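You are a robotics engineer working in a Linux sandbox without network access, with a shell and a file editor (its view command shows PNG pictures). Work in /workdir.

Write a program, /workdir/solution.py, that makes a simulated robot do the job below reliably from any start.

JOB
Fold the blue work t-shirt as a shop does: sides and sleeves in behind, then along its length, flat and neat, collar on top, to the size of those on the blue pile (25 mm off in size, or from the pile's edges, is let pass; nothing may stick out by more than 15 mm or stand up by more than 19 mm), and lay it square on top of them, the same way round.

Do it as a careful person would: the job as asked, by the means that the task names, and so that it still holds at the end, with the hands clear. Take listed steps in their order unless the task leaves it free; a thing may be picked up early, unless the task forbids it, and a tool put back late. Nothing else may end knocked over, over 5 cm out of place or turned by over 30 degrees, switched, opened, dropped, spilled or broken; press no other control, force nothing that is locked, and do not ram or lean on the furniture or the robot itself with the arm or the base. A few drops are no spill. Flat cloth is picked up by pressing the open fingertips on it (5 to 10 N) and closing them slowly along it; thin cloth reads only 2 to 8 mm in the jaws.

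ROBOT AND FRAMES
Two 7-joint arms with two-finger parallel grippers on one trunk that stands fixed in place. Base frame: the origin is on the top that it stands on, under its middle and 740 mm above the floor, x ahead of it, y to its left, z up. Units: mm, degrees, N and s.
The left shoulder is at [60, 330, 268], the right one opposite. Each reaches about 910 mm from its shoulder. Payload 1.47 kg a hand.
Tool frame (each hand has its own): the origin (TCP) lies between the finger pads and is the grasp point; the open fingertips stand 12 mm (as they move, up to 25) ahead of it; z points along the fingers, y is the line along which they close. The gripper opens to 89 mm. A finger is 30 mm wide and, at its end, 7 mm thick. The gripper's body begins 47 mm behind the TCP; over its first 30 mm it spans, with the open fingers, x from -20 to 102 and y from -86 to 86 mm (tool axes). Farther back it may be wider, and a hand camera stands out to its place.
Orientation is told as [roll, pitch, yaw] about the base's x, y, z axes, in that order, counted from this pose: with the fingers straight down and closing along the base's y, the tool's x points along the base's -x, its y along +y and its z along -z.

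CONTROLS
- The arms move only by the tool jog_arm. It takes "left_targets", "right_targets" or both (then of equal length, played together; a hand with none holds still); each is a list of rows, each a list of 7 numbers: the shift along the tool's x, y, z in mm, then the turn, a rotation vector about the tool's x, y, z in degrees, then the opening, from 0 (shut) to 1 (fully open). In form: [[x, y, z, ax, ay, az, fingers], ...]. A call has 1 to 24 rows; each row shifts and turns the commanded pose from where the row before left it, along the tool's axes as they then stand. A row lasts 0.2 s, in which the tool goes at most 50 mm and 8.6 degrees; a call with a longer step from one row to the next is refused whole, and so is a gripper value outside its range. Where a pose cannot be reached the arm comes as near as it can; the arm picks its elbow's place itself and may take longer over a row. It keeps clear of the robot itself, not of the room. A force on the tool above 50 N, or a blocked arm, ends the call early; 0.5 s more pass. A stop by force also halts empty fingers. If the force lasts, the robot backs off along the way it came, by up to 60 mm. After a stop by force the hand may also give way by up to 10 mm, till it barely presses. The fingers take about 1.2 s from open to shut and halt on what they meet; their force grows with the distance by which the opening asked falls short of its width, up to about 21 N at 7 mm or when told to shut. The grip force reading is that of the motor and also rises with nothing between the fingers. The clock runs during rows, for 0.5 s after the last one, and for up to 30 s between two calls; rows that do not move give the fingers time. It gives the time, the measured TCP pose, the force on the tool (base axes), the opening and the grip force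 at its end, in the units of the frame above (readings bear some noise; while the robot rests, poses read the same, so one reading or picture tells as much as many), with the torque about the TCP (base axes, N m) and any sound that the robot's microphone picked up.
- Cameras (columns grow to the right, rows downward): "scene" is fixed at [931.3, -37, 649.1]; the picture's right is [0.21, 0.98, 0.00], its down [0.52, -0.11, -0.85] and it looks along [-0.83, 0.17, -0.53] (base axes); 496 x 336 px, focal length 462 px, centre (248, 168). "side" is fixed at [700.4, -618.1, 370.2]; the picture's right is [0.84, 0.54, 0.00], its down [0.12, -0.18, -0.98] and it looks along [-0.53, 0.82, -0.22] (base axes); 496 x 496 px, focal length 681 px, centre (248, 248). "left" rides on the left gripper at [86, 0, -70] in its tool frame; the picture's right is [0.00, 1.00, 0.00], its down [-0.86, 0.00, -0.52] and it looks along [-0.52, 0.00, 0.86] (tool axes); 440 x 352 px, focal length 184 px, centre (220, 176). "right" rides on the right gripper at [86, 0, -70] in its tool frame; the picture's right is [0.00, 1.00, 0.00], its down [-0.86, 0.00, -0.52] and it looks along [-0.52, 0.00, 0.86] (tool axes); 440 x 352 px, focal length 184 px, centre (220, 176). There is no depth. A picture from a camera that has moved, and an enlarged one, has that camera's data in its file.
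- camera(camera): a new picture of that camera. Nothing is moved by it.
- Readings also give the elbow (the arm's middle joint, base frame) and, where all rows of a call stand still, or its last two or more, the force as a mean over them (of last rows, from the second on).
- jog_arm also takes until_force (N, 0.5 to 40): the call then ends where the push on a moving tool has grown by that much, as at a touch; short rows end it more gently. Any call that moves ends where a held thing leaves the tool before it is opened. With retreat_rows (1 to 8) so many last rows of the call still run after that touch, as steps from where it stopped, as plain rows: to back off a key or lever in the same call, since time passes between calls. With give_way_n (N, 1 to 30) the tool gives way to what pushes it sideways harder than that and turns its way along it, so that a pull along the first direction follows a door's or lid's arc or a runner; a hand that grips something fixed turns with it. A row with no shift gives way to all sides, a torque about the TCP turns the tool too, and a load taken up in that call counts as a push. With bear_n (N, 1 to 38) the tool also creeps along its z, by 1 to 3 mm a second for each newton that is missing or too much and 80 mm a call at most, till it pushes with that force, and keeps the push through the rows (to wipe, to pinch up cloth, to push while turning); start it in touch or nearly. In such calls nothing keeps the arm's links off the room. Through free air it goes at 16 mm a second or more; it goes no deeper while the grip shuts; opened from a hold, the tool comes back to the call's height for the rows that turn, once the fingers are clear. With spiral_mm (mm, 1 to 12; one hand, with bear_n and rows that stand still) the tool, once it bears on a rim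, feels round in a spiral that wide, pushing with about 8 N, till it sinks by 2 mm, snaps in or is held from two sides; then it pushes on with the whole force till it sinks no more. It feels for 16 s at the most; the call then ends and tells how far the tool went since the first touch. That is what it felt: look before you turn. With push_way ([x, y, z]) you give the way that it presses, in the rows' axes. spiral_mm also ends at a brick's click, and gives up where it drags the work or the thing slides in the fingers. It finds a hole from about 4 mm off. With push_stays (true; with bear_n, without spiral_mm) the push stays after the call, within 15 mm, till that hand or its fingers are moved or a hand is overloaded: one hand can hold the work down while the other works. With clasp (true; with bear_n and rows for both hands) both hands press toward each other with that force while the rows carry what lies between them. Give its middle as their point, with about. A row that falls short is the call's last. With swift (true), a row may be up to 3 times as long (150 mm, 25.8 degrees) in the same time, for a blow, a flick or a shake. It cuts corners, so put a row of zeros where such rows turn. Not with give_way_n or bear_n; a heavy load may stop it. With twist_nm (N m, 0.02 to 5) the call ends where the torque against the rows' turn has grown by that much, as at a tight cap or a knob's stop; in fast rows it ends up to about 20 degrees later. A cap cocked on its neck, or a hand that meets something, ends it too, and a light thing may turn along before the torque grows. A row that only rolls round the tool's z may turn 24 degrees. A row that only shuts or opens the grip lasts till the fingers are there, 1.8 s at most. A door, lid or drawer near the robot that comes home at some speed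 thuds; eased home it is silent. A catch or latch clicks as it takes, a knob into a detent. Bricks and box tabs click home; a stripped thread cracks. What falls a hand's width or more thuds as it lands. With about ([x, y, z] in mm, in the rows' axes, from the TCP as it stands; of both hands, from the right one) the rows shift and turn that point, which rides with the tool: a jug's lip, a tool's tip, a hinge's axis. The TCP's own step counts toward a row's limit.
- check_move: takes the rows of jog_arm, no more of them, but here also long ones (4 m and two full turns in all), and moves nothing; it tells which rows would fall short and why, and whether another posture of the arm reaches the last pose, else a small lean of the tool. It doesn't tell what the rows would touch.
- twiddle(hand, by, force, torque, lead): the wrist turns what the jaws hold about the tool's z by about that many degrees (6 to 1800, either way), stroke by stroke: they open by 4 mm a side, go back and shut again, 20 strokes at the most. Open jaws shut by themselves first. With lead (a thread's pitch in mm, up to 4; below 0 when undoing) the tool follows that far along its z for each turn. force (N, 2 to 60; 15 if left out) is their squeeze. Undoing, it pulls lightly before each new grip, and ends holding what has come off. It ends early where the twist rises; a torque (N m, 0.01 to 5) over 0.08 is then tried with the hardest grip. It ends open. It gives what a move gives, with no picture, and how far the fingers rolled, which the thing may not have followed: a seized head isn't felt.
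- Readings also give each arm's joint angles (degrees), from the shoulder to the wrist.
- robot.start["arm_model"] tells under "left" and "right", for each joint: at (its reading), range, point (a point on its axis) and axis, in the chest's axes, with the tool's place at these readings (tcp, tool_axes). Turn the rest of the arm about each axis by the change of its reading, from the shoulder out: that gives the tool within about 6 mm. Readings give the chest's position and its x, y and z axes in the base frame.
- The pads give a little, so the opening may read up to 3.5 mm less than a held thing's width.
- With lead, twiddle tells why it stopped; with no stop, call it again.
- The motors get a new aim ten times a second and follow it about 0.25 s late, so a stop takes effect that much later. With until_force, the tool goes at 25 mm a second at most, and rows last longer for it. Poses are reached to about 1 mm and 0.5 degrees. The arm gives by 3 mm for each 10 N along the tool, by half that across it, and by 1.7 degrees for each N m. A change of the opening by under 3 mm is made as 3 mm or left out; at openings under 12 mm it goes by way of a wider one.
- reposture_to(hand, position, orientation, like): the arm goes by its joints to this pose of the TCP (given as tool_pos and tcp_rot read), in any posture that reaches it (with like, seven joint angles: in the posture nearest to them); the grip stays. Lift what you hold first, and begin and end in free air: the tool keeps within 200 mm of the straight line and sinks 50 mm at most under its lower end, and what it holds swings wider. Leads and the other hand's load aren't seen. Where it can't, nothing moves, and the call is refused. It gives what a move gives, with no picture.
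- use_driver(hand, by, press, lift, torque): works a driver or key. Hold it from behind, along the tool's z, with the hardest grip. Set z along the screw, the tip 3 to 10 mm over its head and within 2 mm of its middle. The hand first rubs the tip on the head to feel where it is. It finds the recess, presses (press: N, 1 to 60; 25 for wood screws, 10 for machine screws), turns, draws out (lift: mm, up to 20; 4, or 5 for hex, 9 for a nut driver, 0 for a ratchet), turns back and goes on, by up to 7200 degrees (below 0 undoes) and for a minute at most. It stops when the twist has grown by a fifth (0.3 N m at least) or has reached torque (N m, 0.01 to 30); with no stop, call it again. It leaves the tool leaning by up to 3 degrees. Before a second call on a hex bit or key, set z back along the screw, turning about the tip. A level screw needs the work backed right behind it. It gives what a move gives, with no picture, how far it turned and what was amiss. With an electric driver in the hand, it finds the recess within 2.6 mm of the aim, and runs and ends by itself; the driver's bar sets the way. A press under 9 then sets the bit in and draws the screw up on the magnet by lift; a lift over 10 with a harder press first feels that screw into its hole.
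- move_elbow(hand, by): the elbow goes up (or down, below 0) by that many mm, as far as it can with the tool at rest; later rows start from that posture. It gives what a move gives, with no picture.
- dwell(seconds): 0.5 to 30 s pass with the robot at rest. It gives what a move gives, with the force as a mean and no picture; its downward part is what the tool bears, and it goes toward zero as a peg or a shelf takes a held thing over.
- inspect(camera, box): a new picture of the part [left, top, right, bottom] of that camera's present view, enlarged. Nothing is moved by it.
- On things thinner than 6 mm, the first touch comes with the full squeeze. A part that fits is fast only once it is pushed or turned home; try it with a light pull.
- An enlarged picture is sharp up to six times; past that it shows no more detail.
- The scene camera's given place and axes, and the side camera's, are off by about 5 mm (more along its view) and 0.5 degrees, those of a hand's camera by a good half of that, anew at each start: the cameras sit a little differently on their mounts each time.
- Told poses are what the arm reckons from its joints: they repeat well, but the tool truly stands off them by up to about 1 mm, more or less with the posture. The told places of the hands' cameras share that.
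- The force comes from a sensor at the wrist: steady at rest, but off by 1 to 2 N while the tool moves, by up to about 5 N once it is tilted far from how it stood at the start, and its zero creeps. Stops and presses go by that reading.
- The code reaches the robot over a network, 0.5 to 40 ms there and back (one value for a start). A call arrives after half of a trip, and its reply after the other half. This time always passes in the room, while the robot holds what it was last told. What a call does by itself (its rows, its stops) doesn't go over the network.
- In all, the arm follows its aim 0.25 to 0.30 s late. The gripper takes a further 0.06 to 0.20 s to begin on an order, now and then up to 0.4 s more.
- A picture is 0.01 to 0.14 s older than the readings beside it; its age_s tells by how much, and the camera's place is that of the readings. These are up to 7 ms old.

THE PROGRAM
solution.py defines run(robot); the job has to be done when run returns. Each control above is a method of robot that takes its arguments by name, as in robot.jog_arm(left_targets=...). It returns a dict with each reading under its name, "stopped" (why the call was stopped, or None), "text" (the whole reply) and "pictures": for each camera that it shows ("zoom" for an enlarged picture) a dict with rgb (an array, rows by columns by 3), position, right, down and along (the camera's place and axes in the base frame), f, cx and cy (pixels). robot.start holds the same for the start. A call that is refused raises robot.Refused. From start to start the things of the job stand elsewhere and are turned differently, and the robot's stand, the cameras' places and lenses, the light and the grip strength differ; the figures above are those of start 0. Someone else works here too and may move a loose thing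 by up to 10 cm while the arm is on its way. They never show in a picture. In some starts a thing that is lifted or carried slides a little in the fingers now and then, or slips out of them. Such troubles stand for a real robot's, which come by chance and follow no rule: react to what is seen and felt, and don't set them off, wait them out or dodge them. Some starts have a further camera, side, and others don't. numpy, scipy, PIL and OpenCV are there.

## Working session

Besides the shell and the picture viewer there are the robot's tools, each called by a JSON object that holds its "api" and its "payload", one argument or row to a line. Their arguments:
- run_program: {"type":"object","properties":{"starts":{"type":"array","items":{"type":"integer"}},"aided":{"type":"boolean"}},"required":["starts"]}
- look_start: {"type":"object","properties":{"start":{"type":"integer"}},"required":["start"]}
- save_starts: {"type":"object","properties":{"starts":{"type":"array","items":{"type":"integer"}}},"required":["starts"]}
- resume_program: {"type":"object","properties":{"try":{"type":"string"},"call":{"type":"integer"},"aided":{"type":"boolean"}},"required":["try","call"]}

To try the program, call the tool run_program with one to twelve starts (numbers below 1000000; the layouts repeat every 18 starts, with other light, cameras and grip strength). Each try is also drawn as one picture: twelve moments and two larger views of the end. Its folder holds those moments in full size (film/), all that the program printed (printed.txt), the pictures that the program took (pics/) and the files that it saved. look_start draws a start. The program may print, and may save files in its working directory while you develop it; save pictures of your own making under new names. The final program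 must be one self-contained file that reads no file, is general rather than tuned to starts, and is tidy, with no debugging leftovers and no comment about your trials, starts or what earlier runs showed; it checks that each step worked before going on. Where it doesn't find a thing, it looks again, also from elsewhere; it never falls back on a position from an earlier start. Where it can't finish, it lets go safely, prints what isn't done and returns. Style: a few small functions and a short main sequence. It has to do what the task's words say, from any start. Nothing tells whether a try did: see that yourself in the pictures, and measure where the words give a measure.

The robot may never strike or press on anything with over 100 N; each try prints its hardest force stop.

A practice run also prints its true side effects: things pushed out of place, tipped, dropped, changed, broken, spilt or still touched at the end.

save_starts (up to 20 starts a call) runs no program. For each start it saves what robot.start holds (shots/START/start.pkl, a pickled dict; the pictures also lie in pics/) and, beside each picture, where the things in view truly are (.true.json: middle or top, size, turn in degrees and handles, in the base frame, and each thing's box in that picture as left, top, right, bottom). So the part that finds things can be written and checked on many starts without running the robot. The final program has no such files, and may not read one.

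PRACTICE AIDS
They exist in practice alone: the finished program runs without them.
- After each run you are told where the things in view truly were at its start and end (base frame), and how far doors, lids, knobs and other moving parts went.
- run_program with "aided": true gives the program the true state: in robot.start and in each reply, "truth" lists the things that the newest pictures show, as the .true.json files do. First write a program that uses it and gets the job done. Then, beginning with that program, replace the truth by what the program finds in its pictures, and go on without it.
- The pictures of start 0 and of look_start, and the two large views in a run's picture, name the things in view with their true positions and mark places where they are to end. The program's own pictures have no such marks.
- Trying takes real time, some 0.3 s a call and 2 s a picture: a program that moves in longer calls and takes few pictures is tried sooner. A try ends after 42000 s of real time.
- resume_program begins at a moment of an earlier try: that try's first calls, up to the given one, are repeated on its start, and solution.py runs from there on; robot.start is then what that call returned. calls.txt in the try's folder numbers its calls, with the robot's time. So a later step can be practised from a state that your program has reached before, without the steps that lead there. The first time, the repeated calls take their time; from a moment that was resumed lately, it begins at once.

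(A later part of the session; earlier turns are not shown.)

```bash
cd /workdir/dev; sed -n 420,630p src/main.py
```

```text
            arms.move(step, left=poses)
        except Trouble as trouble:   # fingers that only push may be taken to have lost a hold
            if 'left the tool' not in str(trouble):
                raise
            arms.move(step, left=poses[-1:])


def spread(arms, pile):
    """Hangs the shirt by a sleeve and a hem corner beyond the bench's edge and draws it in flat, face up."""
    heap = find_shirt(arms, pile)
    sleeve, hem, way = heap_corners(heap)
    crowded = np.clip(230 - np.linalg.norm(sleeve - BASE['right']), 0, 90) / 4
    spot = {'left': (sleeve, facing(way - 21, -crowded * unit(way - 21)))}
    arms.reposture('right', tips_at((80, -480), 275, facing(0)))
    approach(arms, spot, heap, pile, {'left': 20})
    if not pinch(arms, spot, 0.4, 2, 7):
        raise Trouble('the sleeve was not caught')
    arms.move(left=[tips_at(sleeve + 20, 100, facing(way - 36, -crowded * unit(way - 21))),
                    tips_at((max(sleeve[0], 0) + 200, min(sleeve[1] + 40, -110)), 200, facing(-75, (0, 10)))])
    arms.move(right=[tips_at(hem + (-40, -60), 140, facing(way + 44), 0.4)])
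    if not any(pinch(arms, {'right': (hem + deeper * unit(way + 20), facing(way + 44))}, 0.4, 2, 7) for deeper in (0, 10, 20)):
        raise Trouble('the hem corner was not caught')

    def station(right, way, span, height, left_yaw, right_yaw, out=0):
        right = np.array(right)
        return abreast(right, way, span, height, facing(left_yaw, (0, -out)),
                       facing(right_yaw, back_lean('right', right, 0) - (0, out)))
    carry(arms, [{'left': tips_at((400, -240), 355, facing(-77, (0, -15))),
                  'right': tips_at((80, -320), 275, facing(15, (0, -15)))},
                 station((25, -448), 0, 425, 430, -70, -20, 35)])
    arms.reposture('left', station((25, -448), 0, 535, 430, -66, -20, 35)['left'], 30)
    carry(arms, [station((10, -403), 3, 535, 175, -62, -25, 15), station((-15, -283), 11, 535, 65, -52, 0),
                 station((-45, -173), 16, 535, 35, -35, 10),
                 abreast(np.array([-87, -67]), 18, 525, 12, facing(-15, (-17, 0)), facing(0, (-8, 0)))])
    release(arms, (20, -10))


def fold_side(arms, shirt, pile, sign, lines, ends):
    """Lifts a side along its fold line, so that it hangs down, and draws the line out with the side trailing beneath.

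    `lines` tells how far across the shirt the line lies at the hem and at the shoulder, `ends` where these go.
    """
    hem = shirt.at(shirt.end(-1, lines[0] - 15 * sign) + 20, lines[0])
    shoulder = shirt.at(shirt.end(1, lines[1]) - 20, lines[1])
    span, way = np.linalg.norm(shoulder - hem), heading(shoulder - hem)
    spots = {'right': (hem, facing(way, back_lean('right', hem, way))), 'left': (shoulder, facing(way))}
    approach(arms, spots, shirt, pile, {'left': 25, 'right': 0})
    if not pinch(arms, spots, V['side_open'], 2, V['side_force']):
        raise Trouble('the side was not caught')

    starts, ends = np.array([hem, shoulder]), ends(hem, shoulder)
    outward = unit(way + 90 * sign)
    sleeve = SLEEVE - sign * lines[1]
    flap = SIDE - sign * lines[0]
    tops = np.array([flap + V['hem_top'] * (sleeve - flap), sleeve]) + 5

    def station(places, heights, tension, lean, ahead=0):
        right, way = places[0] + ahead * unit(heading(places[1] - places[0])), heading(places[1] - places[0])
        left = right + np.sqrt((span + tension) ** 2 - (heights[1] - heights[0]) ** 2) * unit(way)
        left_lean = -lean * outward + back_lean('left', left + 5 * lean * outward, way)
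        right_lean = -(sign < 0) * lean * outward + back_lean('right', right + (sign < 0) * 5 * lean * outward, way)
        return {'left': tips_at(left, heights[1], facing(way, left_lean)),
                'right': tips_at(right, heights[0], facing(way - (sign > 0) * lean / 3, right_lean))}

    def slope(heights, lean, ahead, rise=0):
        heights = np.array(heights, float)
        return station(starts + np.outer(V['margin'] - heights, outward), heights + rise, V['tension'], lean, ahead)
    carry(arms, [station(starts - 25 * outward, (60, 60), V['tension'] / 2, 0, 5), slope(tops + 10, 0, 10, V['rise'] - 10)])
    carry(arms, [slope((flap - 25, sleeve - 35), V['lean'] / 2, 10), slope((45, 50), V['lean'], 6),
                 station(ends, (V['low'],) * 2, V['tension'], V['lean']),
                 station(ends - V['back'] * outward, (7, 7), V['last'], V['lean'])], V['drag_step'])
    release(arms)


def open_shirt(arms, pile):
    shirt = find_shirt(arms, pile)
    if shirt.origin is None:
        raise Trouble('the shirt does not lie open')
    shirt.align([1], -380, -160)
    shirt.align([1], -420, -160)
    return shirt


def fold_wall_side(arms, pile):
    """The side is folded in farther than it is to stay, since folding the other one rolls part of it out again."""
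    shirt = open_shirt(arms, pile)
    lines = np.array(V['half']) - V['share'] * np.array(V['over'])
    end = np.array([-85, V['wall']])
    fold_side(arms, shirt, pile, 1, lines, lambda hem, shoulder: np.array([end, end + 600 * unit(AXIS)]))


def fold_front_side(arms, pile):
    shirt = open_shirt(arms, pile)
    shirt.align([1], -420, 0)
    edge = np.median(shirt.side(1, np.linspace(-400, 0, 21)))
    lines = edge - 2 * np.array(V['half']) + V['share'] * np.array(V['over'])
    fold_side(arms, shirt, pile, -1, lines, lambda *ends: ends + np.outer(V['over'], unit(shirt.way - 90)))


def drape(pile, span):
    """Stations that unroll the hanging shirt from the pile's collar end to its folded end."""
    end, across = V['end'] - pile.length / 2, span / 2 + (V['far'] - V['near']) / 2 + V['bias']
    path = ((V['start'], 355, 0), (V['start'] - 5, 296, 0), (20, 172, 0), (end + 75, 80, 0.4), (end + 28, 36, 0.8), (end, V['end_z'], 1))
    stations = []
    for along, height, share in path:
        right = pile.at(along, across)
        kink = np.clip(heading(right - BASE['right']) - pile.way + 90, -1, 1)
        choices = [(lean, 0) for lean in range(V['pinch_lean'], 69, 2)] + [(68, tilt) for tilt in range(1, 12)]
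        options = [astride(right, PILE_TOP + height, pile.way - 90, span, lean, kink * min(lean - V['pinch_lean'], 8), tilt)
                   for lean, tilt in choices]
        stations.append(next((option for option in options if overreach('right', option['right']) < -2), options[-1]))
    return stations


def bring_pile(arms, pile):
    """Brings the pile as near to the right arm as the shirt lets it come, and turns its collars that way."""
    shirt = find_shirt(arms, pile)
    turn = V['turn'] + 90 - pile.way
    along, across = pile.local(shirt.points)
    gaps = across - pile.width / 2 - np.radians(turn) * along
    travel = gaps[np.abs(along) < pile.length / 2 + 20].min() - 15
    if travel > 10:
        push_pile(arms, pile, travel, turn)


def lay_on_pile(arms, pile):
    """Lifts the strip across its middle, so that both halves hang down, and drapes it onto the pile."""
    shirt = find_shirt(arms, pile, 10)
    if shirt.origin is None:
        raise Trouble('the shirt does not lie open')
    for _ in range(2):
        shirt.align([1], -420, 0)
    fold = shirt.end(1, np.arange(-100, 100, 4)).max() - pile.length - V['longer']
    lanes = fold + np.linspace(-30, 30, 7)
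    wall, front = np.median(shirt.side(1, lanes)), np.median(shirt.side(-1, lanes))
    span = wall - front - V['near'] - V['far']
    right, way, lean = shirt.at(fold, wall - V['near']), shirt.way - 90, V['pinch_lean']
    left = right + span * unit(way)
    arms.reposture('left', tips_at((540, -200), 200, facing(way)), 10)
    spots = {'right': (right, facing(way + V['kink'], lean * unit(way + V['kink']))), 'left': (left, facing(way))}
    approach(arms, spots, shirt, pile, {'left': 25, 'right': 25})
    if not pinch(arms, spots, V['open'], 4, V['force']):
        raise Trouble('the strip was not caught')

    span += V['hang']
    first, *rest = drape(pile, span)
    carry(arms, [astride(right + (10, -5), 100, way + 8, span, lean, V['kink'] - 4), astride(right + (70, -5), 260, way + 32, span, lean, 5),
                 astride((400, -130), 400, -10, span, lean)], 40)
    carry(arms, [astride((500, -40), 400, 5, span, lean + 4), first], 40)
    carry(arms, rest, V['step'])
    arms.set_fingers(HANDS, 0.3)
    back, aside = unit(pile.way + 180), unit(pile.way + 90)
    arms.move(**{hand: [(arms.pose(hand)[0] + [*(25 * back + 10 * aside), 12], None, None),
                        (arms.pose(hand)[0] + [*(35 * back + 40 * aside), 90], None, None)] for hand in HANDS})
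    arms.move(right=[tips_at((350, -300), 220, facing(0, (40, 0)))])


# ---------------------------------------------------------------- the job

def check_result(arms, pile):
    colours = arms.look('left', pile.at(160, 0), 500, PILE_TOP + 12)
    mask = largest(is_blue(colours) & pile.covers(PLACES, 120))
    along, across = pile.local(PLACES[mask])
    over = [along.max() - pile.length / 2, -along.min() - pile.length / 2, across.max() - pile.width / 2, -across.min() - pile.width / 2]
    print('over', np.round(over), find_print(colours, mask))


def let_go(arms):
    holding = [hand for hand in HANDS if arms.holds(hand)]
    if holding:
        arms.move(**{hand: [tips_at(np.clip(arms.tips(hand)[:2], (-60, -300), (900, -100)), 60, arms.pose(hand)[1])] for hand in holding})
    release(arms)


def attempt(step, arms, *arguments):
    for last in (False, True):
        try:
            return step(arms, *arguments)
        except Trouble as trouble:
            print(trouble)
            let_go(arms)
            if last or 'caught' not in str(trouble):
                raise


def run(robot):
    arms = Arms(robot)
    try:
        home = pile = find_pile(arms)
        crowding = pile.width / 2 + 5 - pile.local(np.array([[625, -280], [600, -40]]))[1].min()
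        if crowding > 5:
            push_pile(arms, pile, -crowding - 10, max(V['turn'] + 90 - pile.way, 0))
            pile = find_pile(arms, pile)
        attempt(spread, arms, pile)
        attempt(fold_wall_side, arms, pile)
        attempt(fold_front_side, arms, pile)
        bring_pile(arms, pile)
        pile = find_pile(arms, pile)
        lay_on_pile(arms, pile)
        check_result(arms, pile)
        travel = pile.local(home.origin)[1]
        if abs(travel) > 25:
            push_pile(arms, pile, travel, home.way - pile.way)
    except Trouble as trouble:
        print('Not done:', trouble)
```

```bash
cd /workdir/dev; cat fake2.py; cat dap2.py; ls ../runs | tail -30
```

```text
"""fake robot with drawn pictures"""
from fake import *
from v import PILES,cv2
import fake
def U(d): return np.array([np.cos(np.radians(d)),np.sin(np.radians(d))])
def put(poly,o,w): return np.array([o+a*U(w)+b*U(w+90) for a,b in poly])
HEAP=[(0,0),(45,88),(110,95),(105,130),(150,140),(175,185),(400,75),(545,10),(535,-20),(300,-105),(155,-125),(118,-112),(140,-75)]
def shirt(l,r):
    def half(h): return [(-485,232),(-105,232),(-100,300),(20,350),(145,138),(170,90),(187,80),(165,30)] if h is None else [(-485,h),(145,h+8),(170,90),(187,80),(165,30)]
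    return half(l)+[(a,-b) for a,b in half(r)[::-1]]
PILE=[(-175,137),(125,137),(150,110),(175,75),(160,0),(175,-75),(150,-110),(125,-137),(-175,-137)]
TEXT=[(-8,-80),(8,-80),(8,80),(-8,80)]
class Fake(fake.Fake):
    put=staticmethod(put); shirt=staticmethod(shirt); TEXT=TEXT
    def __init__(s,n,verbose=True,pile=None):
        super().__init__(n,verbose); u,v,r=pile or PILES.get(n,(780,-40,0)); s.pile=[np.array([u,v],float),r+90]
        t=[x for x in s.start['truth'] if 'work' in x['name']][0]
        ref=np.array([[306,-102],[327,81],[339,0],[133,-120],[102,93],[444,310]],float); cur=np.array([c[:2] for c in t['own_corners']]+[t['neck'][:2],t['corners'][0][:2]])
        A=ref-ref.mean(0); Bm=cur-cur.mean(0); th=np.arctan2((A[:,0]*Bm[:,1]-A[:,1]*Bm[:,0]).sum(),(A*Bm).sum()); M=np.array([[np.cos(th),-np.sin(th)],[np.sin(th),np.cos(th)]])
        s.cloth=put(HEAP,UV(M@([146,-130]-ref.mean(0))+cur.mean(0)),np.degrees(th)+10.5); s.text=None; s.rel=None
    def jog_arm(s,**kw):
        if s.g['right']==0 and kw.get('right_targets') and kw['right_targets'][0][6]>0:
            s.rel={h:UV((lambda p,R:p+25*R[:,2])(*s.k[h].fk(s.q[h])[:2])) for h in s.k}
        return super().jog_arm(**kw)
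    def before(s,name,*a): pass
    def after(s,name,*a):
        if name=='spread': s.w=8; s.o=s.rel['right']+468*U(8)-225*U(98); s.cloth=put(shirt(None,None),s.o,s.w); s.text=put(TEXT,s.o,s.w)
        elif name=='fold_wall_side': s.w=5; s.o=s.rel['right']+465*U(5)-97*U(95); s.cloth=put(shirt(100,None),s.o,s.w); s.text=put(TEXT,s.o,s.w)
        elif name=='fold_front_side': s.o=s.o-68*U(95); s.cloth=put(shirt(134,134),s.o,s.w); s.text=put(TEXT,s.o,s.w)
        elif name=='push_pile':
            al=np.clip(14400*np.radians(a[2])/a[1],-100,100); t=np.degrees(al*a[1]/14400); s.pile=[s.pile[0]+a[1]*U(s.pile[1]+90+t/2),s.pile[1]+t]
        elif name=='lay_on_pile': s.cloth=None; s.text=None
    def camera(s,camera):
        from lib import project,W
        r=super().camera(camera); p=r['pictures'][camera]
        if camera in s.k:
            U_,V_=np.meshgrid(np.arange(440)+.5,np.arange(352)+.5)
            from lib import backproject
            im=np.full((352,440,3),150,np.uint8)
            for poly,z,col in ((s.cloth,5,(70,110,170)),(s.text,5,(230,230,230)),(put(PILE,*s.pile),36,(70,110,170))):
                if poly is None: continue
                m=np.zeros((1000,1600),np.uint8); cv2.fillPoly(m,[np.int32(poly+[400,500])],1)
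                P=UV(backproject(p,np.dstack([U_,V_]),z)); k=cv2.remap(m,np.float32(P[...,0]+400),np.float32(P[...,1]+500),cv2.INTER_NEAREST)>0
                im[k&((P[...,1]>-362))]=col
            p['rgb']=im
        return r
if __name__=='__main__':
    for n in map(int,sys.argv[2:]):
        G={}; exec(open('/workdir/solution.py').read(),G)
        f=Fake(n,int(sys.argv[1])); print('start',n)
        try: G['run'](f)
        except Exception as e:
            import traceback; traceback.print_exc()
        print(round(f.t),f.worst)
from dap import *
R=(222,-140); L=np.array([228,-278]); way=-88
for lean in (48,42,36):
  for h in (15,60,120):
    print('lean',lean,'h',h,[ (sw,case(R,way,0,lean,h,sw,L,25,max(h-10,5))[0][0][0],) for sw in (-40,10,60,100)])
for lsw in (-60,-30,0,25,50,80,110):
    print('lsw',lsw,case(R,way,0,46,60,25,L,lsw,50))
for lsw in (-60,-30,0,25,50,80,110):
    print('park lsw',lsw,case(R,way,0,46,100,25,None,lsw))
020_start187
020_start188
020_start189
020_start190
020_start191
020_start193
021_start0
021_start1
021_start12
021_start14
021_start15
021_start2
021_start3
021_start4
021_start6
021_start7
021_start8
021_start9
022_start0
022_start1
022_start12
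022_start14
022_start15
022_start2
022_start3
022_start4
022_start6
022_start7
022_start8
022_start9
```

```bash
cd /workdir/dev; cat dap.py; cat hm.py; cat wd.py; python3 wd.py 022; python3 hm.py 022 end
```

```text
from fake import *
import fake
G={}; exec(open('src/main.py').read(),G); globals().update({k:G[k] for k in 'Arms tips_at facing unit'.split()})
def marg(f):
    C={h:caps(f.k[h],f.q[h],f.g[h]) for h in f.k}
    L=sorted((round(segd(a,b,c,d)-r-r2),f'L{n}-R{n2}') for n,(a,b,r) in C['left'].items() for n2,(c,d,r2) in C['right'].items())
    P=min((round(segd(a,b,POLE,POLE+[0,0,900])-20-r),n) for n,(a,b,r) in C['right'].items())
    return L[:3],P
def case(right,way,kink,lean,h,sw,left=None,lsw=10,lh=200,ll=0):
    f=Fake(0,0); a=Arms(f); f.g['left']=.6;f.g['right']=.6
    a.reposture('left',tips_at(left if left is not None else (540,-200),lh,facing(way,ll*unit(way))),lsw)
    a.reposture('right',tips_at(right,h,facing(way+kink,lean*unit(way+kink))),sw)
    return marg(f),np.round(f.q['right']).astype(int).tolist(),np.round(f.q['left']).astype(int).tolist()
if __name__=='__main__':
  print('acc',case((216,-167),-87.4,5,48,120,10)); print('acc',case((229,-166),-87,5,48,120,10)); print('ref',case((228,-160),-87.3,5,48,120,10));print('ref',case((221,-155),-86,5,48,120,10))
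  for kink,lean,h,sw in ((5,48,120,10),(15,48,120,10),(20,48,120,10),(20,48,120,30),(20,48,120,-10),(15,42,120,10),(15,42,120,30),(20,42,120,30),(15,42,15,30),(15,42,60,30),(15,42,15,10),(15,42,120,50)):
    print(kink,lean,h,sw,case((222,-138),-86,kink,lean,h,sw),case((222,-138),-86,kink,lean,h,sw,np.array([232,-280]),25,h-10)[0][0][:2])
"""hm.py run starts... : stereo height maps of the finished package"""
from v import *
import re
from scipy import ndimage
def truthpile(r):
    L=[l for l in open(r+'/log.txt') if 'pile[' in l]; m=re.search(r'pile\[(-?\d+), (-?\d+), 29\]/(-?\d+)',L[-1]); return tuple(map(int,m.groups()))
def heightmap(Z,pile,res=1.0,half=(190,220),zs=np.arange(-4,115,1.5),win=9):
    views=[dict(p,rgb=p['rgb'].astype(np.float32).mean(-1)) for p in Z]
    cost=[]
    for z in zs:
        ims=[pileview(p,pile,z,res,half,False) for p in views]; ok=[i>3 for i in ims]
        hs=[]
        for i in ims:
            h=cv2.GaussianBlur(i,(0,0),0.8)-cv2.GaussianBlur(i,(0,0),4); hs.append(h/np.sqrt(cv2.GaussianBlur(h*h,(0,0),4)+0.3))
        num=0;den=0
        for a in range(len(ims)):
            for b in range(a):
                w=cv2.erode((ok[a]&ok[b]).astype(np.uint8),np.ones((13,13))).astype(np.float32)
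                num=num+hs[a]*hs[b]*w; den=den+w
        cost.append(cv2.GaussianBlur(num/np.maximum(den,1),(0,0),win/2.5))
    C=np.array(cost)
    # semi-global smoothing
    def sgm(C,axis):
        C=np.moveaxis(C,axis,1); out=np.zeros_like(C)
        for rng in (range(C.shape[1]),range(C.shape[1]-1,-1,-1)):
            prev=None
            for i in rng:
                c=C[:,i]
                if prev is not None:
                    m=prev.max(0); nb=np.maximum(np.vstack([prev[1:],prev[-1:]]),np.vstack([prev[:1],prev[:-1]]))
                    c=c+np.maximum(np.maximum(prev,nb-0.25),m-4)-m
                out[:,i]+=c; prev=c
        return np.moveaxis(out,1,axis)
    S=sgm(C,1)+sgm(C,2)
    H=ndimage.median_filter(zs[S.argmax(0)],7)
    cols=[]
    u,v,rot=pile; a=np.radians(rot)
    X,Y=np.meshgrid(np.arange(-half[0],half[0],res),np.arange(half[1],-half[1],-res))
    U=u+X*np.cos(a)-Y*np.sin(a); V=v+X*np.sin(a)+Y*np.cos(a)
    P=np.stack([(U-V)*S2,(U+V)*S2,H],-1); best=np.full(H.shape,1e9); col=np.zeros(H.shape+(3,),np.uint8)
    for p in Z:
        uv=np.nan_to_num(project(p,P),nan=-99).astype(np.float32)-.5
        im=cv2.remap(p['rgb'],uv[...,0],uv[...,1],cv2.INTER_CUBIC); d=np.linalg.norm(P-p['position'],axis=-1)+1e4*(cv2.erode(im.sum(-1).astype(np.float32),np.ones((5,5)))<12)
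        k=d<best; col[k]=im[k]; best[k]=d[k]
    return H,col,X,Y
def nofingers(p):
    im=p['rgb'].copy(); f=cv2.GaussianBlur(im.astype(np.float32),(0,0),1.5); h=im.shape[0]
    blue=(f[...,2]-f[...,0])>.16*(f[...,2]+f[...,0]+40)
    m=~blue&(f.max(-1)<95); m[:int(h*.66)]=0
    m=ndimage.binary_dilation(ndimage.binary_opening(m,iterations=3),iterations=12); im=np.maximum(im,1); im[m]=0
    return dict(p,rgb=im,mask=m)
def job(a):
    name,S=a; Z=[nofingers(p) for p in S['Z']]; base=S['base']; pile=(*S['centre'],S['rot'])
    half=(190,220) if base>0 else (400,210); res=1.25
    H,col,X,Y=heightmap(Z,pile,res,half,zs=np.arange(-4,base+(70 if base>0 else 52),1.5))
    f=col.astype(float); blue=(f[...,2]-f[...,0])>.16*(f[...,2]+f[...,0]+40); blue=ndimage.binary_fill_holes(ndimage.binary_opening(blue,iterations=2))
    m=blue&(H>base+4); core=ndimage.binary_erosion(m,iterations=8)
    c=cv2.applyColorMap(np.clip((H-base)/50*255,0,255).astype(np.uint8),cv2.COLORMAP_TURBO)[...,::-1].copy(); c[~blue]=0
    col=np.clip(col*1.3,0,255).astype(np.uint8); w=S['work']
    q=lambda x,y:(int((x+half[0])/res),int((half[1]-y)/res))
    if base>0:
        for im in (c,col): cv2.rectangle(im,q(-143,186),q(143,-186),(255,255,255),1)
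    K=''
    if w:
        for k in w['own_corners']+[w['neck']]:
            d=UV(k[:2])-S['centre']; a=np.radians(S['rot']); x,y=d@(np.cos(a),np.sin(a)),d@(-np.sin(a),np.cos(a)); cv2.circle(col,q(x,y),3,(255,60,60),-1); K+=f" ({x:.0f},{y:.0f},{k[2]-base:.0f})"
    return col,c,f"{name} {S['tag']} top {w['top_z']-base if w else 0:.0f} med {np.median(H[core])-base:.0f} p99 {np.percentile(H[core],99)-base:.0f}",K
if __name__=='__main__':
    from multiprocessing import Pool
    J=[]
    for run in sys.argv[1].split(','):
        for r in sorted(glob.glob(f'/workdir/runs/{int(run):03d}_*/stereo.pkl'),key=lambda r:int(r.split('start')[-1].split('/')[0])):
            s=r.split('start')[-1].split('/')[0]
            J+=[(f'{run}/{s}',S) for S in pickle.load(open(r,'rb')) if all((a==s or a==S['tag']) for a in sys.argv[2:3]) or s in sys.argv[2:]]
    cv2.setNumThreads(1)
    R=Pool(2).map(job,J); ims=[];names=[]
    for a,b,n,K in R: ims+=[a,b]; names+=['',n]; print(n,K)
    if J[0][1]['base']>0: sheet(ims,6 if len(J)>2 else 4,304,names=names,asp=352/304,gain=1)
    else: sheet(ims,4,480,names=names,asp=210/400,gain=1)
"""wd.py run : strip widths from stereo"""
from hm import *
def meas(a):
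    name,S=a; Z=[nofingers(p) for p in S['Z']]; base=S['base']; pile=(*S['centre'],S['rot']); half=(400,210); res=1.25
    H,col,X,Y=heightmap(Z,pile,res,half,zs=np.arange(-4,52,1.5))
    f=col.astype(float); blue=(f[...,2]-f[...,0])>.16*(f[...,2]+f[...,0]+40); blue&=X<372
    lab,_=ndimage.label(ndimage.binary_opening(blue,iterations=2)); m=ndimage.binary_fill_holes(lab==1+np.argmax(np.bincount(lab.ravel())[1:]))
    let=ndimage.binary_erosion(m,iterations=8)&~blue&(f.min(-1)>120); P=np.c_[X[let],Y[let]]; P=P[np.abs(P[:,0]-np.median(P[:,0]))<25]
    c=np.array([np.median(P[:,0]),np.percentile(P[:,1],[1,99]).mean()])
    w=S['work']; K=[UV(k[:2])-S['centre'] for k in w['own_corners']+[w['neck']]]
    Q=np.c_[X[m],Y[m]]; xs=np.arange(-400,1,20)+c[0]; e=[Q[np.abs(Q[:,0]-x)<2,1].max() for x in xs]; th=np.arctan(np.polyfit(xs,e,1)[0])
    R=np.array([[np.cos(th),-np.sin(th)],[np.sin(th),np.cos(th)]]); L=(Q-c)@R
    out=f"{name:6s} {S['tag']} way {np.degrees(th):4.1f} c({c[0]+250:.0f},{c[1]-200:.0f}) len {L[:,0].min():.0f}..{L[:,0].max():.0f} |"
    for al in (-470,-400,-300,-170,-60,40,120):
        k=np.abs(L[:,0]-al)<3
        out+=f" {L[k,1].max():.0f}/{L[k,1].min():.0f}" if k.any() else ' -'
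    return out+' | '+' '.join('({:.0f},{:.0f})'.format(*((k-c)@R)) for k in K)+f" top {w['top_z']:.0f}"
if __name__=='__main__':
    from multiprocessing import Pool
    J=[]
    for r in sorted(glob.glob(f'/workdir/runs/{int(sys.argv[1]):03d}_*/stereo.pkl'),key=lambda r:int(r.split('start')[-1].split('/')[0])):
        s=r.split('start')[-1].split('/')[0]; J+=[(s,S) for S in pickle.load(open(r,'rb')) if S['base']==0]
    cv2.setNumThreads(1)
    for o in Pool(2).map(meas,J): print(o)
0      wall way  5.3 c(392,-136) len -529..190 | 127/-180 131/-189 111/-200 128/-212 105/-234 126/-242 126/-214 | (-466,-14) (-513,-179) (13,-265) (89,-38) (166,-14) top 28
0      fron way  1.2 c(420,-234) len -525..191 | 118/-132 126/-124 124/-113 132/-110 125/-114 130/-110 141/-97 | (-464,-16) (-513,-95) (-0,92) (81,-37) (163,-6) top 28
1      wall way  9.1 c(402,-114) len -534..191 | 142/-186 118/-205 109/-217 128/-232 104/-250 117/-266 104/-217 | (-476,32) (-502,-188) (23,-287) (55,-51) (169,-18) top 27
1      fron way  3.3 c(441,-224) len -504..185 | 125/-143 126/-135 130/-128 134/-121 127/-117 127/-116 118/-109 | (-469,18) (-500,-74) (15,91) (44,-39) (168,-9) top 28
2      wall way  4.8 c(391,-134) len -513..187 | 109/-199 120/-205 101/-210 108/-228 104/-236 129/-240 122/-226 | (-476,-19) (-506,-203) (24,-270) (60,-48) (164,-8) top 26
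2      fron way  7.1 c(418,-227) len -534..192 | 138/-97 136/-105 142/-103 140/-111 137/-112 140/-111 130/-102 | (-471,12) (-513,-53) (14,106) (38,-51) (161,-11) top 27
3      wall way  5.5 c(404,-121) len -520..189 | 112/-199 108/-205 97/-215 101/-226 97/-249 119/-261 114/-226 | (-492,-1) (-499,-214) (33,-281) (75,-80) (169,-7) top 23
3      fron way  2.4 c(425,-203) len -511..192 | 119/-135 114/-129 116/-134 114/-129 115/-128 118/-129 117/-125 | (-481,6) (-477,-60) (41,75) (64,-83) (170,-3) top 32
4      wall way  7.9 c(402,-111) len -535..188 | 120/-190 124/-200 104/-228 101/-221 114/-251 116/-267 105/-230 | (-486,16) (-494,-204) (34,-291) (47,-103) (167,-7) top 26
4      fron way  3.2 c(436,-219) len -502..186 | 118/-128 119/-116 121/-117 122/-116 120/-112 121/-111 113/-106 | (-478,26) (-496,-53) (18,106) (42,-4) (165,-10) top 28
6      wall way  6.7 c(395,-131) len -525..192 | 144/-173 126/-184 129/-207 132/-225 128/-237 123/-236 112/-206 | (-464,8) (-518,-175) (6,-267) (70,-82) (163,-24) top 29
6      fron way  2.7 c(428,-222) len -526..192 | 130/-131 138/-123 136/-122 139/-122 134/-116 133/-111 126/-93 | (-470,18) (-520,-100) (-14,98) (49,-73) (159,-18) top 30
7      wall way  4.8 c(389,-141) len -519..188 | 138/-190 122/-199 115/-211 118/-227 114/-233 135/-231 126/-216 | (-464,13) (-512,-179) (15,-255) (81,-51) (166,-15) top 34
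7      fron way  3.0 c(415,-216) len -519..192 | 145/-125 140/-116 145/-122 144/-116 142/-114 141/-108 133/-103 | (-458,23) (-517,-78) (-14,103) (47,-55) (167,-12) top 26
8      wall way  6.4 c(391,-141) len -519..190 | 138/-179 132/-201 116/-211 113/-223 127/-233 125/-238 126/-212 | (-466,-2) (-512,-176) (14,-258) (83,-66) (168,-15) top 23
8      fron way  5.8 c(420,-248) len -530..193 | 120/-82 131/-106 131/-117 134/-112 133/-113 134/-108 130/-101 | (-455,-11) (-507,-68) (-12,99) (68,-70) (167,-15) top 27
9      wall way  6.5 c(400,-131) len -505..186 | 133/-184 121/-190 110/-206 110/-224 105/-247 124/-239 124/-212 | (-484,44) (-497,-200) (23,-271) (31,-61) (168,-10) top 27
9      fron way  2.0 c(428,-228) len -501..179 | 118/-140 124/-139 130/-126 131/-121 126/-116 130/-108 120/-94 | (-488,30) (-497,-71) (20,88) (16,-56) (164,3) top 28
12     wall way 10.2 c(388,-125) len -527..198 | 158/-162 129/-178 121/-193 119/-205 131/-240 119/-260 103/-215 | (-452,46) (-494,-171) (18,-281) (66,-85) (175,-18) top 28
12     fron way  7.0 c(425,-225) len -498..190 | 143/-99 140/-108 138/-107 144/-108 141/-119 134/-120 127/-113 | (-458,39) (-489,-43) (39,91) (42,-71) (166,-17) top 26
14     wall way  6.6 c(398,-126) len -517..184 | 133/-182 124/-192 116/-203 117/-233 112/-239 123/-252 111/-204 | (-468,18) (-513,-189) (5,-277) (77,-43) (163,-22) top 37
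14     fron way  6.8 c(429,-248) len -540..187 | 156/-77 153/-77 150/-83 151/-83 150/-91 158/-87 156/-72 | (-450,34) (-519,-17) (-12,127) (90,-11) (156,-30) top 37
15     wall way  5.0 c(399,-121) len -523..191 | 108/-199 119/-206 119/-217 113/-235 123/-245 116/-255 115/-232 | (-472,20) (-497,-219) (32,-280) (68,14) (165,1) top 32
15     fron way  5.2 c(430,-203) len -544..189 | 130/-128 128/-120 136/-118 135/-115 131/-108 135/-107 134/-96 | (-480,20) (-513,-68) (-1,98) (62,7) (164,-13) top 29
022/0 end top 49 med 24 p99 44  (-31,95,13) (92,86,14) (-75,25,23) (-17,90,6) (30,160,5)
022/1 end top 58 med 29 p99 56  (-48,97,14) (117,104,11) (-63,79,29) (6,94,6) (28,162,2)
022/2 end top 40 med 24 p99 36  (-82,67,14) (81,119,5) (-74,44,19) (-9,90,6) (17,161,3)
022/3 end top 67 med 36 p99 68  (-162,69,-37) (15,105,8) (-53,128,13) (1,133,5) (-26,170,5)
022/4 end top 61 med 36 p99 64  (-27,118,4) (110,108,11) (-36,132,33) (40,102,1) (45,168,2)
022/6 end top 50 med 23 p99 47  (-99,64,9) (99,71,34) (-73,29,17) (5,80,1) (6,165,2)
022/7 end top 58 med 28 p99 54  (-70,88,17) (105,106,4) (4,48,27) (22,109,12) (38,150,2)
022/8 end top 50 med 18 p99 38  (-14,106,5) (102,123,4) (-54,28,18) (11,119,1) (71,158,2)
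022/9 end top 49 med 23 p99 44  (-85,93,8) (81,129,5) (-59,72,10) (-1,88,9) (29,185,1)
022/12 end top 44 med 23 p99 40  (-58,92,11) (67,108,15) (-45,92,21) (-24,119,1) (38,192,-10)
022/15 end top 52 med 24 p99 44  (-102,109,8) (88,106,20) (-57,62,19) (3,93,22) (14,166,3)
```

View /workdir/dev/o.png

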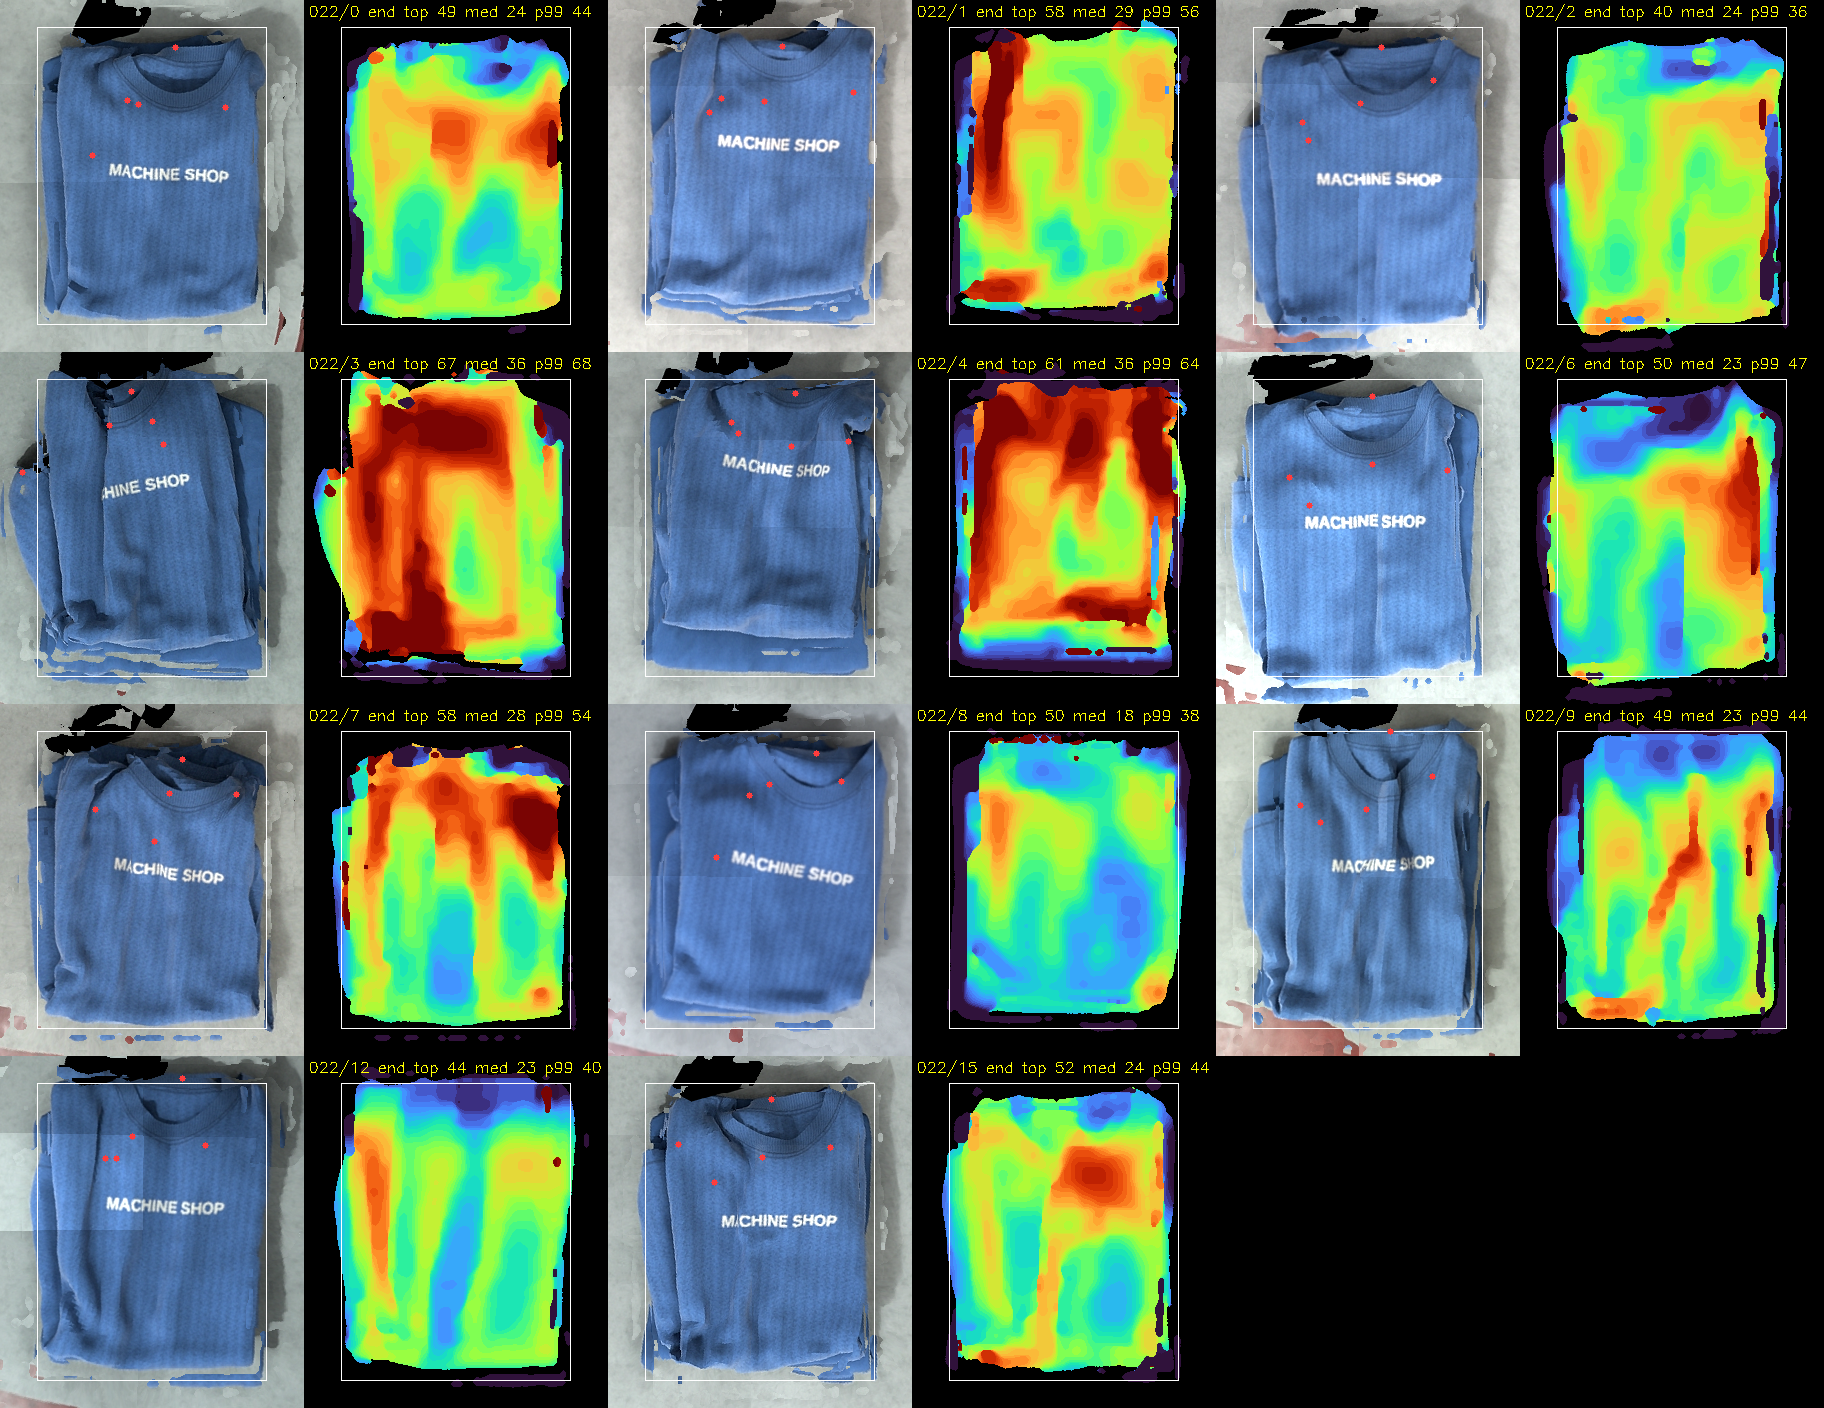

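```bash
cd /workdir/dev; diff src/main_021.py src/main.py; python3 wd.py 021; python3 hm.py 021 end
```

```text
23,25c23,26
< V = dict(tension=24, last=4, half=(132, 132), over=(70, 70), share=0.5, margin=10, low=22, lean=20, hem_top=0.45, wall=-62, drag_step=48,
<          near=70, far=60, direct=1, pinch_lean=48, kink=5, open=0.6, force=8, hang=5, longer=12, roll=0, step=36, start=150, bias=0,
<          turn=12, end=24, end_z=17)
---
> V = dict(tension=45, last=4, half=(138, 132), over=(70, 70), share=0.3, margin=10, low=20, lean=20, hem_top=0.45, wall=-62, drag_step=48,
>          rise=40, back=5, side_open=0.45, side_force=9,
>          near=66, far=62, pinch_lean=48, kink=14, open=0.7, force=9, hang=5, longer=24, step=36, start=150, bias=8,
>          turn=12, end=22, end_z=17)
354,364c355,367
< def pinch(arms, spots, opening=0.4, force=7, thickness=1.5):
<     """Presses the open fingertips on the cloth and closes them along it."""
<     arms.move(step=30, **{hand: [tips_at(place, 60, axes, opening), tips_at(place, 5 + 15 * abs(axes[2, 0]), axes)]
<                           for hand, (place, axes) in spots.items()})
<     closing = [[0, 0, 0, 0, 0, 0, now] for now in np.linspace(opening, 0, round(opening * 10))]
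<     arms.rows({hand: closing for hand in spots}, bear_n=force)
<     return all(arms.holds(hand, thickness) for hand in spots)
< 
< 
< def span_held(arms):
<     return np.linalg.norm(arms.tips('left') - arms.tips('right'))
---
> def pinch(arms, spots, opening, layers, force=9):
>     """Presses the open fingertips on the cloth and closes them along it, wider if they miss some of the layers."""
>     for wider in (opening, opening + 0.1, opening + 0.2):
>         arms.move(step=30, **{hand: [tips_at(place, 60, axes, wider), tips_at(place, 5 + 15 * abs(axes[2, 0]), axes)]
>                               for hand, (place, axes) in spots.items()})
>         closing = [[0, 0, 0, 0, 0, 0, now] for now in np.linspace(wider, 0, round(wider * 10))]
>         arms.rows({hand: closing for hand in spots}, bear_n=force)
>         spots = {hand: spot for hand, spot in spots.items() if not arms.holds(hand, 1.6 * layers + 0.1)}
>         if not spots:
>             return True
>         if wider < opening + 0.15:
>             arms.set_fingers(spots, 0.25)
>     return all(arms.holds(hand) for hand in spots)
387c390
< def astride(right, height, way, span, lean, roll=0, kink=0, tilt=0):
---
> def astride(right, height, way, span, lean, kink=0, tilt=0):
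389c392
<     line = Rotation.from_euler('ZYX', [way, -tilt, roll], degrees=True).as_matrix()
---
>     line = Rotation.from_euler('ZY', [way, -tilt], degrees=True).as_matrix()
394c397
<             'right': tips_at(right, height, swung @ line @ facing(0, (lean, 0)))}
---
>             'right': tips_at(right, height + 12 * unit(lean)[1], swung @ line @ facing(0, (lean, 0)))}
410,411c413,414
<         return tips_at(place, height, facing(inward + 180, lean * unit(inward)), 0.7)
<     lean = next((lean for lean in range(15, -40, -2) if overreach('left', pusher(0, 25, -3, lean)) < -5), -40)
---
>         return tips_at(place, height + 15 * abs(unit(lean)[1]), facing(inward + 180, lean * unit(inward)), 0.7)
>     lean = next((lean for lean in range(15, -40, -2) if overreach('left', pusher(0, 25, 0, lean)) < -5), -40)
413,415c416,424
<     arms.move(step=30, left=[pusher(0, 25, 100, lean), pusher(0, 25, -3, lean)])
<     arms.move(step=12, left=[pusher(share, 0, -3, lean) for share in (0, 0.5, 1)])
<     arms.move(left=[pusher(1, 25, 10, lean), pusher(1, 25, 140, lean)])
---
>     for step, poses in ((30, [pusher(0, 25, 100, lean), pusher(0, 25, 0, lean)]),
>                         (12, [pusher(share, 0, 0, lean) for share in (0, 0.5, 1)]),
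>                         (30, [pusher(1, 25, 10, lean)]), (48, [pusher(1, 25, 140, lean)])):
>         try:
>             arms.move(step, left=poses)
>         except Trouble as trouble:   # fingers that only push may be taken to have lost a hold
>             if 'left the tool' not in str(trouble):
>                 raise
>             arms.move(step, left=poses[-1:])
426c435
<     if not pinch(arms, spot):
---
>     if not pinch(arms, spot, 0.4, 2, 7):
431c440
<     if not any(pinch(arms, {'right': (hem + deeper * unit(way + 20), facing(way + 44))}) for deeper in (0, 10, 20)):
---
>     if not any(pinch(arms, {'right': (hem + deeper * unit(way + 20), facing(way + 44))}, 0.4, 2, 7) for deeper in (0, 10, 20)):
458c467
<     if not pinch(arms, spots):
---
>     if not pinch(arms, spots, V['side_open'], 2, V['side_force']):
475c484
<     def slope(heights, lean, ahead):
---
>     def slope(heights, lean, ahead, rise=0):
477,478c486,487
<         return station(starts + np.outer(V['margin'] - heights, outward), heights, V['tension'], lean, ahead)
<     carry(arms, [station(starts - 25 * outward, (60, 60), V['tension'] / 2, 0, 5), slope(tops, 0, 10)])
---
>         return station(starts + np.outer(V['margin'] - heights, outward), heights + rise, V['tension'], lean, ahead)
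>     carry(arms, [station(starts - 25 * outward, (60, 60), V['tension'] / 2, 0, 5), slope(tops + 10, 0, 10, V['rise'] - 10)])
480,481c489,490
<                  station(0.4 * starts + 0.6 * ends, (V['low'],) * 2, V['tension'] * 0.7, V['lean']),
<                  station(ends, (7, 7), V['last'], V['lean'])], V['drag_step'])
---
>                  station(ends, (V['low'],) * 2, V['tension'], V['lean']),
>                  station(ends - V['back'] * outward, (7, 7), V['last'], V['lean'])], V['drag_step'])
519c528
<         options = [astride(right, PILE_TOP + height, pile.way - 90, span, lean, share * V['roll'], kink * min(lean - V['pinch_lean'], 8), tilt)
---
>         options = [astride(right, PILE_TOP + height, pile.way - 90, span, lean, kink * min(lean - V['pinch_lean'], 8), tilt)
550,562c559,562
<     if V['direct']:
<         spots = {'right': (right, facing(way + V['kink'], lean * unit(way + V['kink']))), 'left': (left, facing(way))}
<     else:
<         spots = {'right': (right, facing(way, 20 * unit(way))), 'left': (left, facing(way, -12 * unit(way)))}
<     approach(arms, spots, shirt, pile, {'left': 25, 'right': 10})
<     if not any(pinch(arms, spots, opening, V['force'], 5.5) for opening in (V['open'], V['open'] + 0.1)):
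<         print('not all layers were caught')
<     if not V['direct']:
<         right, way = right + 30 * unit(way), way + 12
<         carry(arms, [{'right': tips_at(right, 12, facing(way, 20 * unit(way))), 'left': tips_at(right + span * unit(way), 10, facing(way, -12 * unit(way)))}])
<         arms.set_fingers(['right'], 0.26)
<         arms.move(right=[astride(right, 3 + 15 * unit(lean)[1], way, span, lean)['right']])
<         arms.set_fingers(['right'], 0)
---
>     spots = {'right': (right, facing(way + V['kink'], lean * unit(way + V['kink']))), 'left': (left, facing(way))}
>     approach(arms, spots, shirt, pile, {'left': 25, 'right': 25})
>     if not pinch(arms, spots, V['open'], 4, V['force']):
>         raise Trouble('the strip was not caught')
566c566
<     carry(arms, [astride(right + (15, -5), 110, way + 10, span, lean), astride(right + (70, 0), 270, way + 32, span, lean),
---
>     carry(arms, [astride(right + (10, -5), 100, way + 8, span, lean, V['kink'] - 4), astride(right + (70, -5), 260, way + 32, span, lean, 5),
0      wall way  6.0 c(386,-135) len -509..184 | 131/-178 123/-189 112/-199 101/-212 107/-226 122/-243 117/-221 | (-478,-10) (-505,-189) (34,-264) (76,-71) (160,-1) top 30
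0      fron way  3.3 c(398,-206) len -509..187 | 114/-129 115/-123 123/-126 126/-120 119/-121 122/-130 118/-137 | (-478,-27) (-486,-87) (58,27) (51,-101) (165,-5) top 28
1      wall way  8.6 c(391,-141) len -515..180 | 155/-158 145/-183 119/-197 129/-208 129/-231 127/-244 119/-204 | (-461,6) (-514,-160) (15,-257) (74,-69) (161,-15) top 35
1      fron way  5.5 c(402,-189) len -516..181 | 120/-126 124/-132 124/-123 131/-117 127/-116 122/-121 117/-120 | (-457,-18) (-503,-77) (39,20) (51,-91) (162,-15) top 32
2      wall way  5.6 c(385,-121) len -485..187 | 111/0 104/-201 86/-221 79/-254 100/-242 105/-250 106/-213 | (-453,-76) (-416,-182) (18,-271) (81,-61) (164,1) top 35
2      fron way  8.5 c(405,-203) len -478..175 | 114/-23 111/-113 102/-102 99/-69 106/-56 106/-107 84/-143 | (-462,-62) (-436,-66) (86,-44) (-2,-69) (159,-25) top 61
3      wall way  6.8 c(401,-116) len -492..189 | 113/-117 111/-205 94/-239 97/-231 90/-245 110/-269 100/-210 | (-465,-32) (-435,-201) (27,-291) (70,-111) (168,-4) top 39
3      fron way  7.3 c(415,-166) len -488..182 | 84/-130 90/-127 104/-115 119/-99 105/-117 83/-121 64/-146 | (-466,-14) (-449,-26) (98,-6) (8,-127) (160,-40) top 45
4      wall way  5.6 c(392,-118) len -516..187 | 111/-204 112/-206 107/-221 90/-240 106/-250 108/-261 105/-230 | (-484,-27) (-499,-211) (35,-282) (58,-121) (166,-3) top 23
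4      fron way  3.2 c(410,-186) len -501..188 | 94/-138 101/-134 106/-129 107/-117 104/-113 104/-116 100/-117 | (-487,-41) (-498,-50) (42,77) (43,-113) (167,-11) top 28
6      wall way  5.3 c(390,-131) len -509..185 | 121/-195 121/-200 98/-219 107/-229 104/-240 115/-244 111/-222 | (-479,-26) (-505,-200) (32,-267) (70,-99) (158,-2) top 26
6      fron way  3.1 c(400,-198) len -512..187 | 100/-143 111/-128 119/-131 122/-124 114/-125 116/-133 109/-139 | (-471,-39) (-494,-57) (49,49) (45,-109) (163,-9) top 29
7      wall way  3.3 c(388,-149) len -486..195 | 116/-29 113/-203 102/-217 115/-225 111/-223 127/-229 132/-223 | (-453,-35) (-431,-193) (39,-255) (94,-62) (171,25) top 39
7      fron way  3.6 c(409,-201) len -489..195 | 113/-124 109/-130 121/-135 123/-88 117/-101 115/-126 107/-142 | (-454,-31) (-424,-54) (96,-8) (55,-81) (171,-9) top 54
8      wall way  3.5 c(379,-153) len -498..184 | 127/-226 124/-204 113/-211 118/-213 117/-225 131/-221 141/-223 | (-462,-6) (-494,-191) (43,-242) (96,-54) (162,15) top 29
8      fron way  2.7 c(396,-214) len -500..190 | 115/-134 118/-138 131/-131 130/-125 126/-120 123/-121 116/-121 | (-462,-18) (-497,-63) (41,36) (57,-85) (164,-6) top 30
9      wall way  4.4 c(389,-136) len -511..189 | 112/-198 116/-211 104/-210 92/-215 110/-235 116/-245 119/-222 | (-480,-13) (-500,-189) (25,-260) (74,-68) (166,2) top 24
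9      fron way  4.1 c(400,-201) len -511..189 | 112/-134 111/-124 112/-131 117/-125 112/-124 113/-130 107/-130 | (-483,-22) (-497,-66) (53,15) (55,-79) (168,-15) top 28
14     wall way  3.7 c(390,-128) len -514..185 | 103/-205 94/-209 93/-216 95/-226 92/-246 114/-250 114/-221 | (-477,-13) (-505,-199) (26,-269) (70,-57) (159,-5) top 28
14     fron way  1.2 c(406,-217) len -503..183 | 93/-133 102/-127 108/-127 112/-126 105/-121 105/-119 106/-121 | (-481,-22) (-500,-61) (37,77) (54,-81) (158,-10) top 32
15     wall way  5.0 c(385,-132) len -507..186 | 122/-201 117/-199 97/-205 87/-223 114/-239 119/-235 122/-224 | (-475,-21) (-504,-199) (35,-265) (76,-41) (159,2) top 29
15     fron way  2.6 c(396,-200) len -501..187 | 102/-135 111/-131 115/-125 114/-116 113/-116 116/-122 116/-126 | (-473,-37) (-498,-68) (59,11) (60,-83) (161,-7) top 36
021/1 end top 47 med 28 p99 46  (-59,104,17) (99,113,15) (-35,49,26) (-26,96,14) (37,156,2)
021/4 end top 64 med 40 p99 68  (55,131,2) (75,138,6) (-50,144,20) (73,125,15) (75,211,-31)
021/8 end top 43 med 20 p99 34  (-38,119,14) (92,107,10) (-24,39,17) (3,86,18) (42,145,2)
021/9 end top 51 med 24 p99 46  (-57,113,10) (90,121,8) (14,93,34) (-6,105,10) (40,170,2)
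021/15 end top 52 med 22 p99 46  (-13,108,13) (54,139,14) (-33,80,37) (57,111,24) (20,165,2)
```

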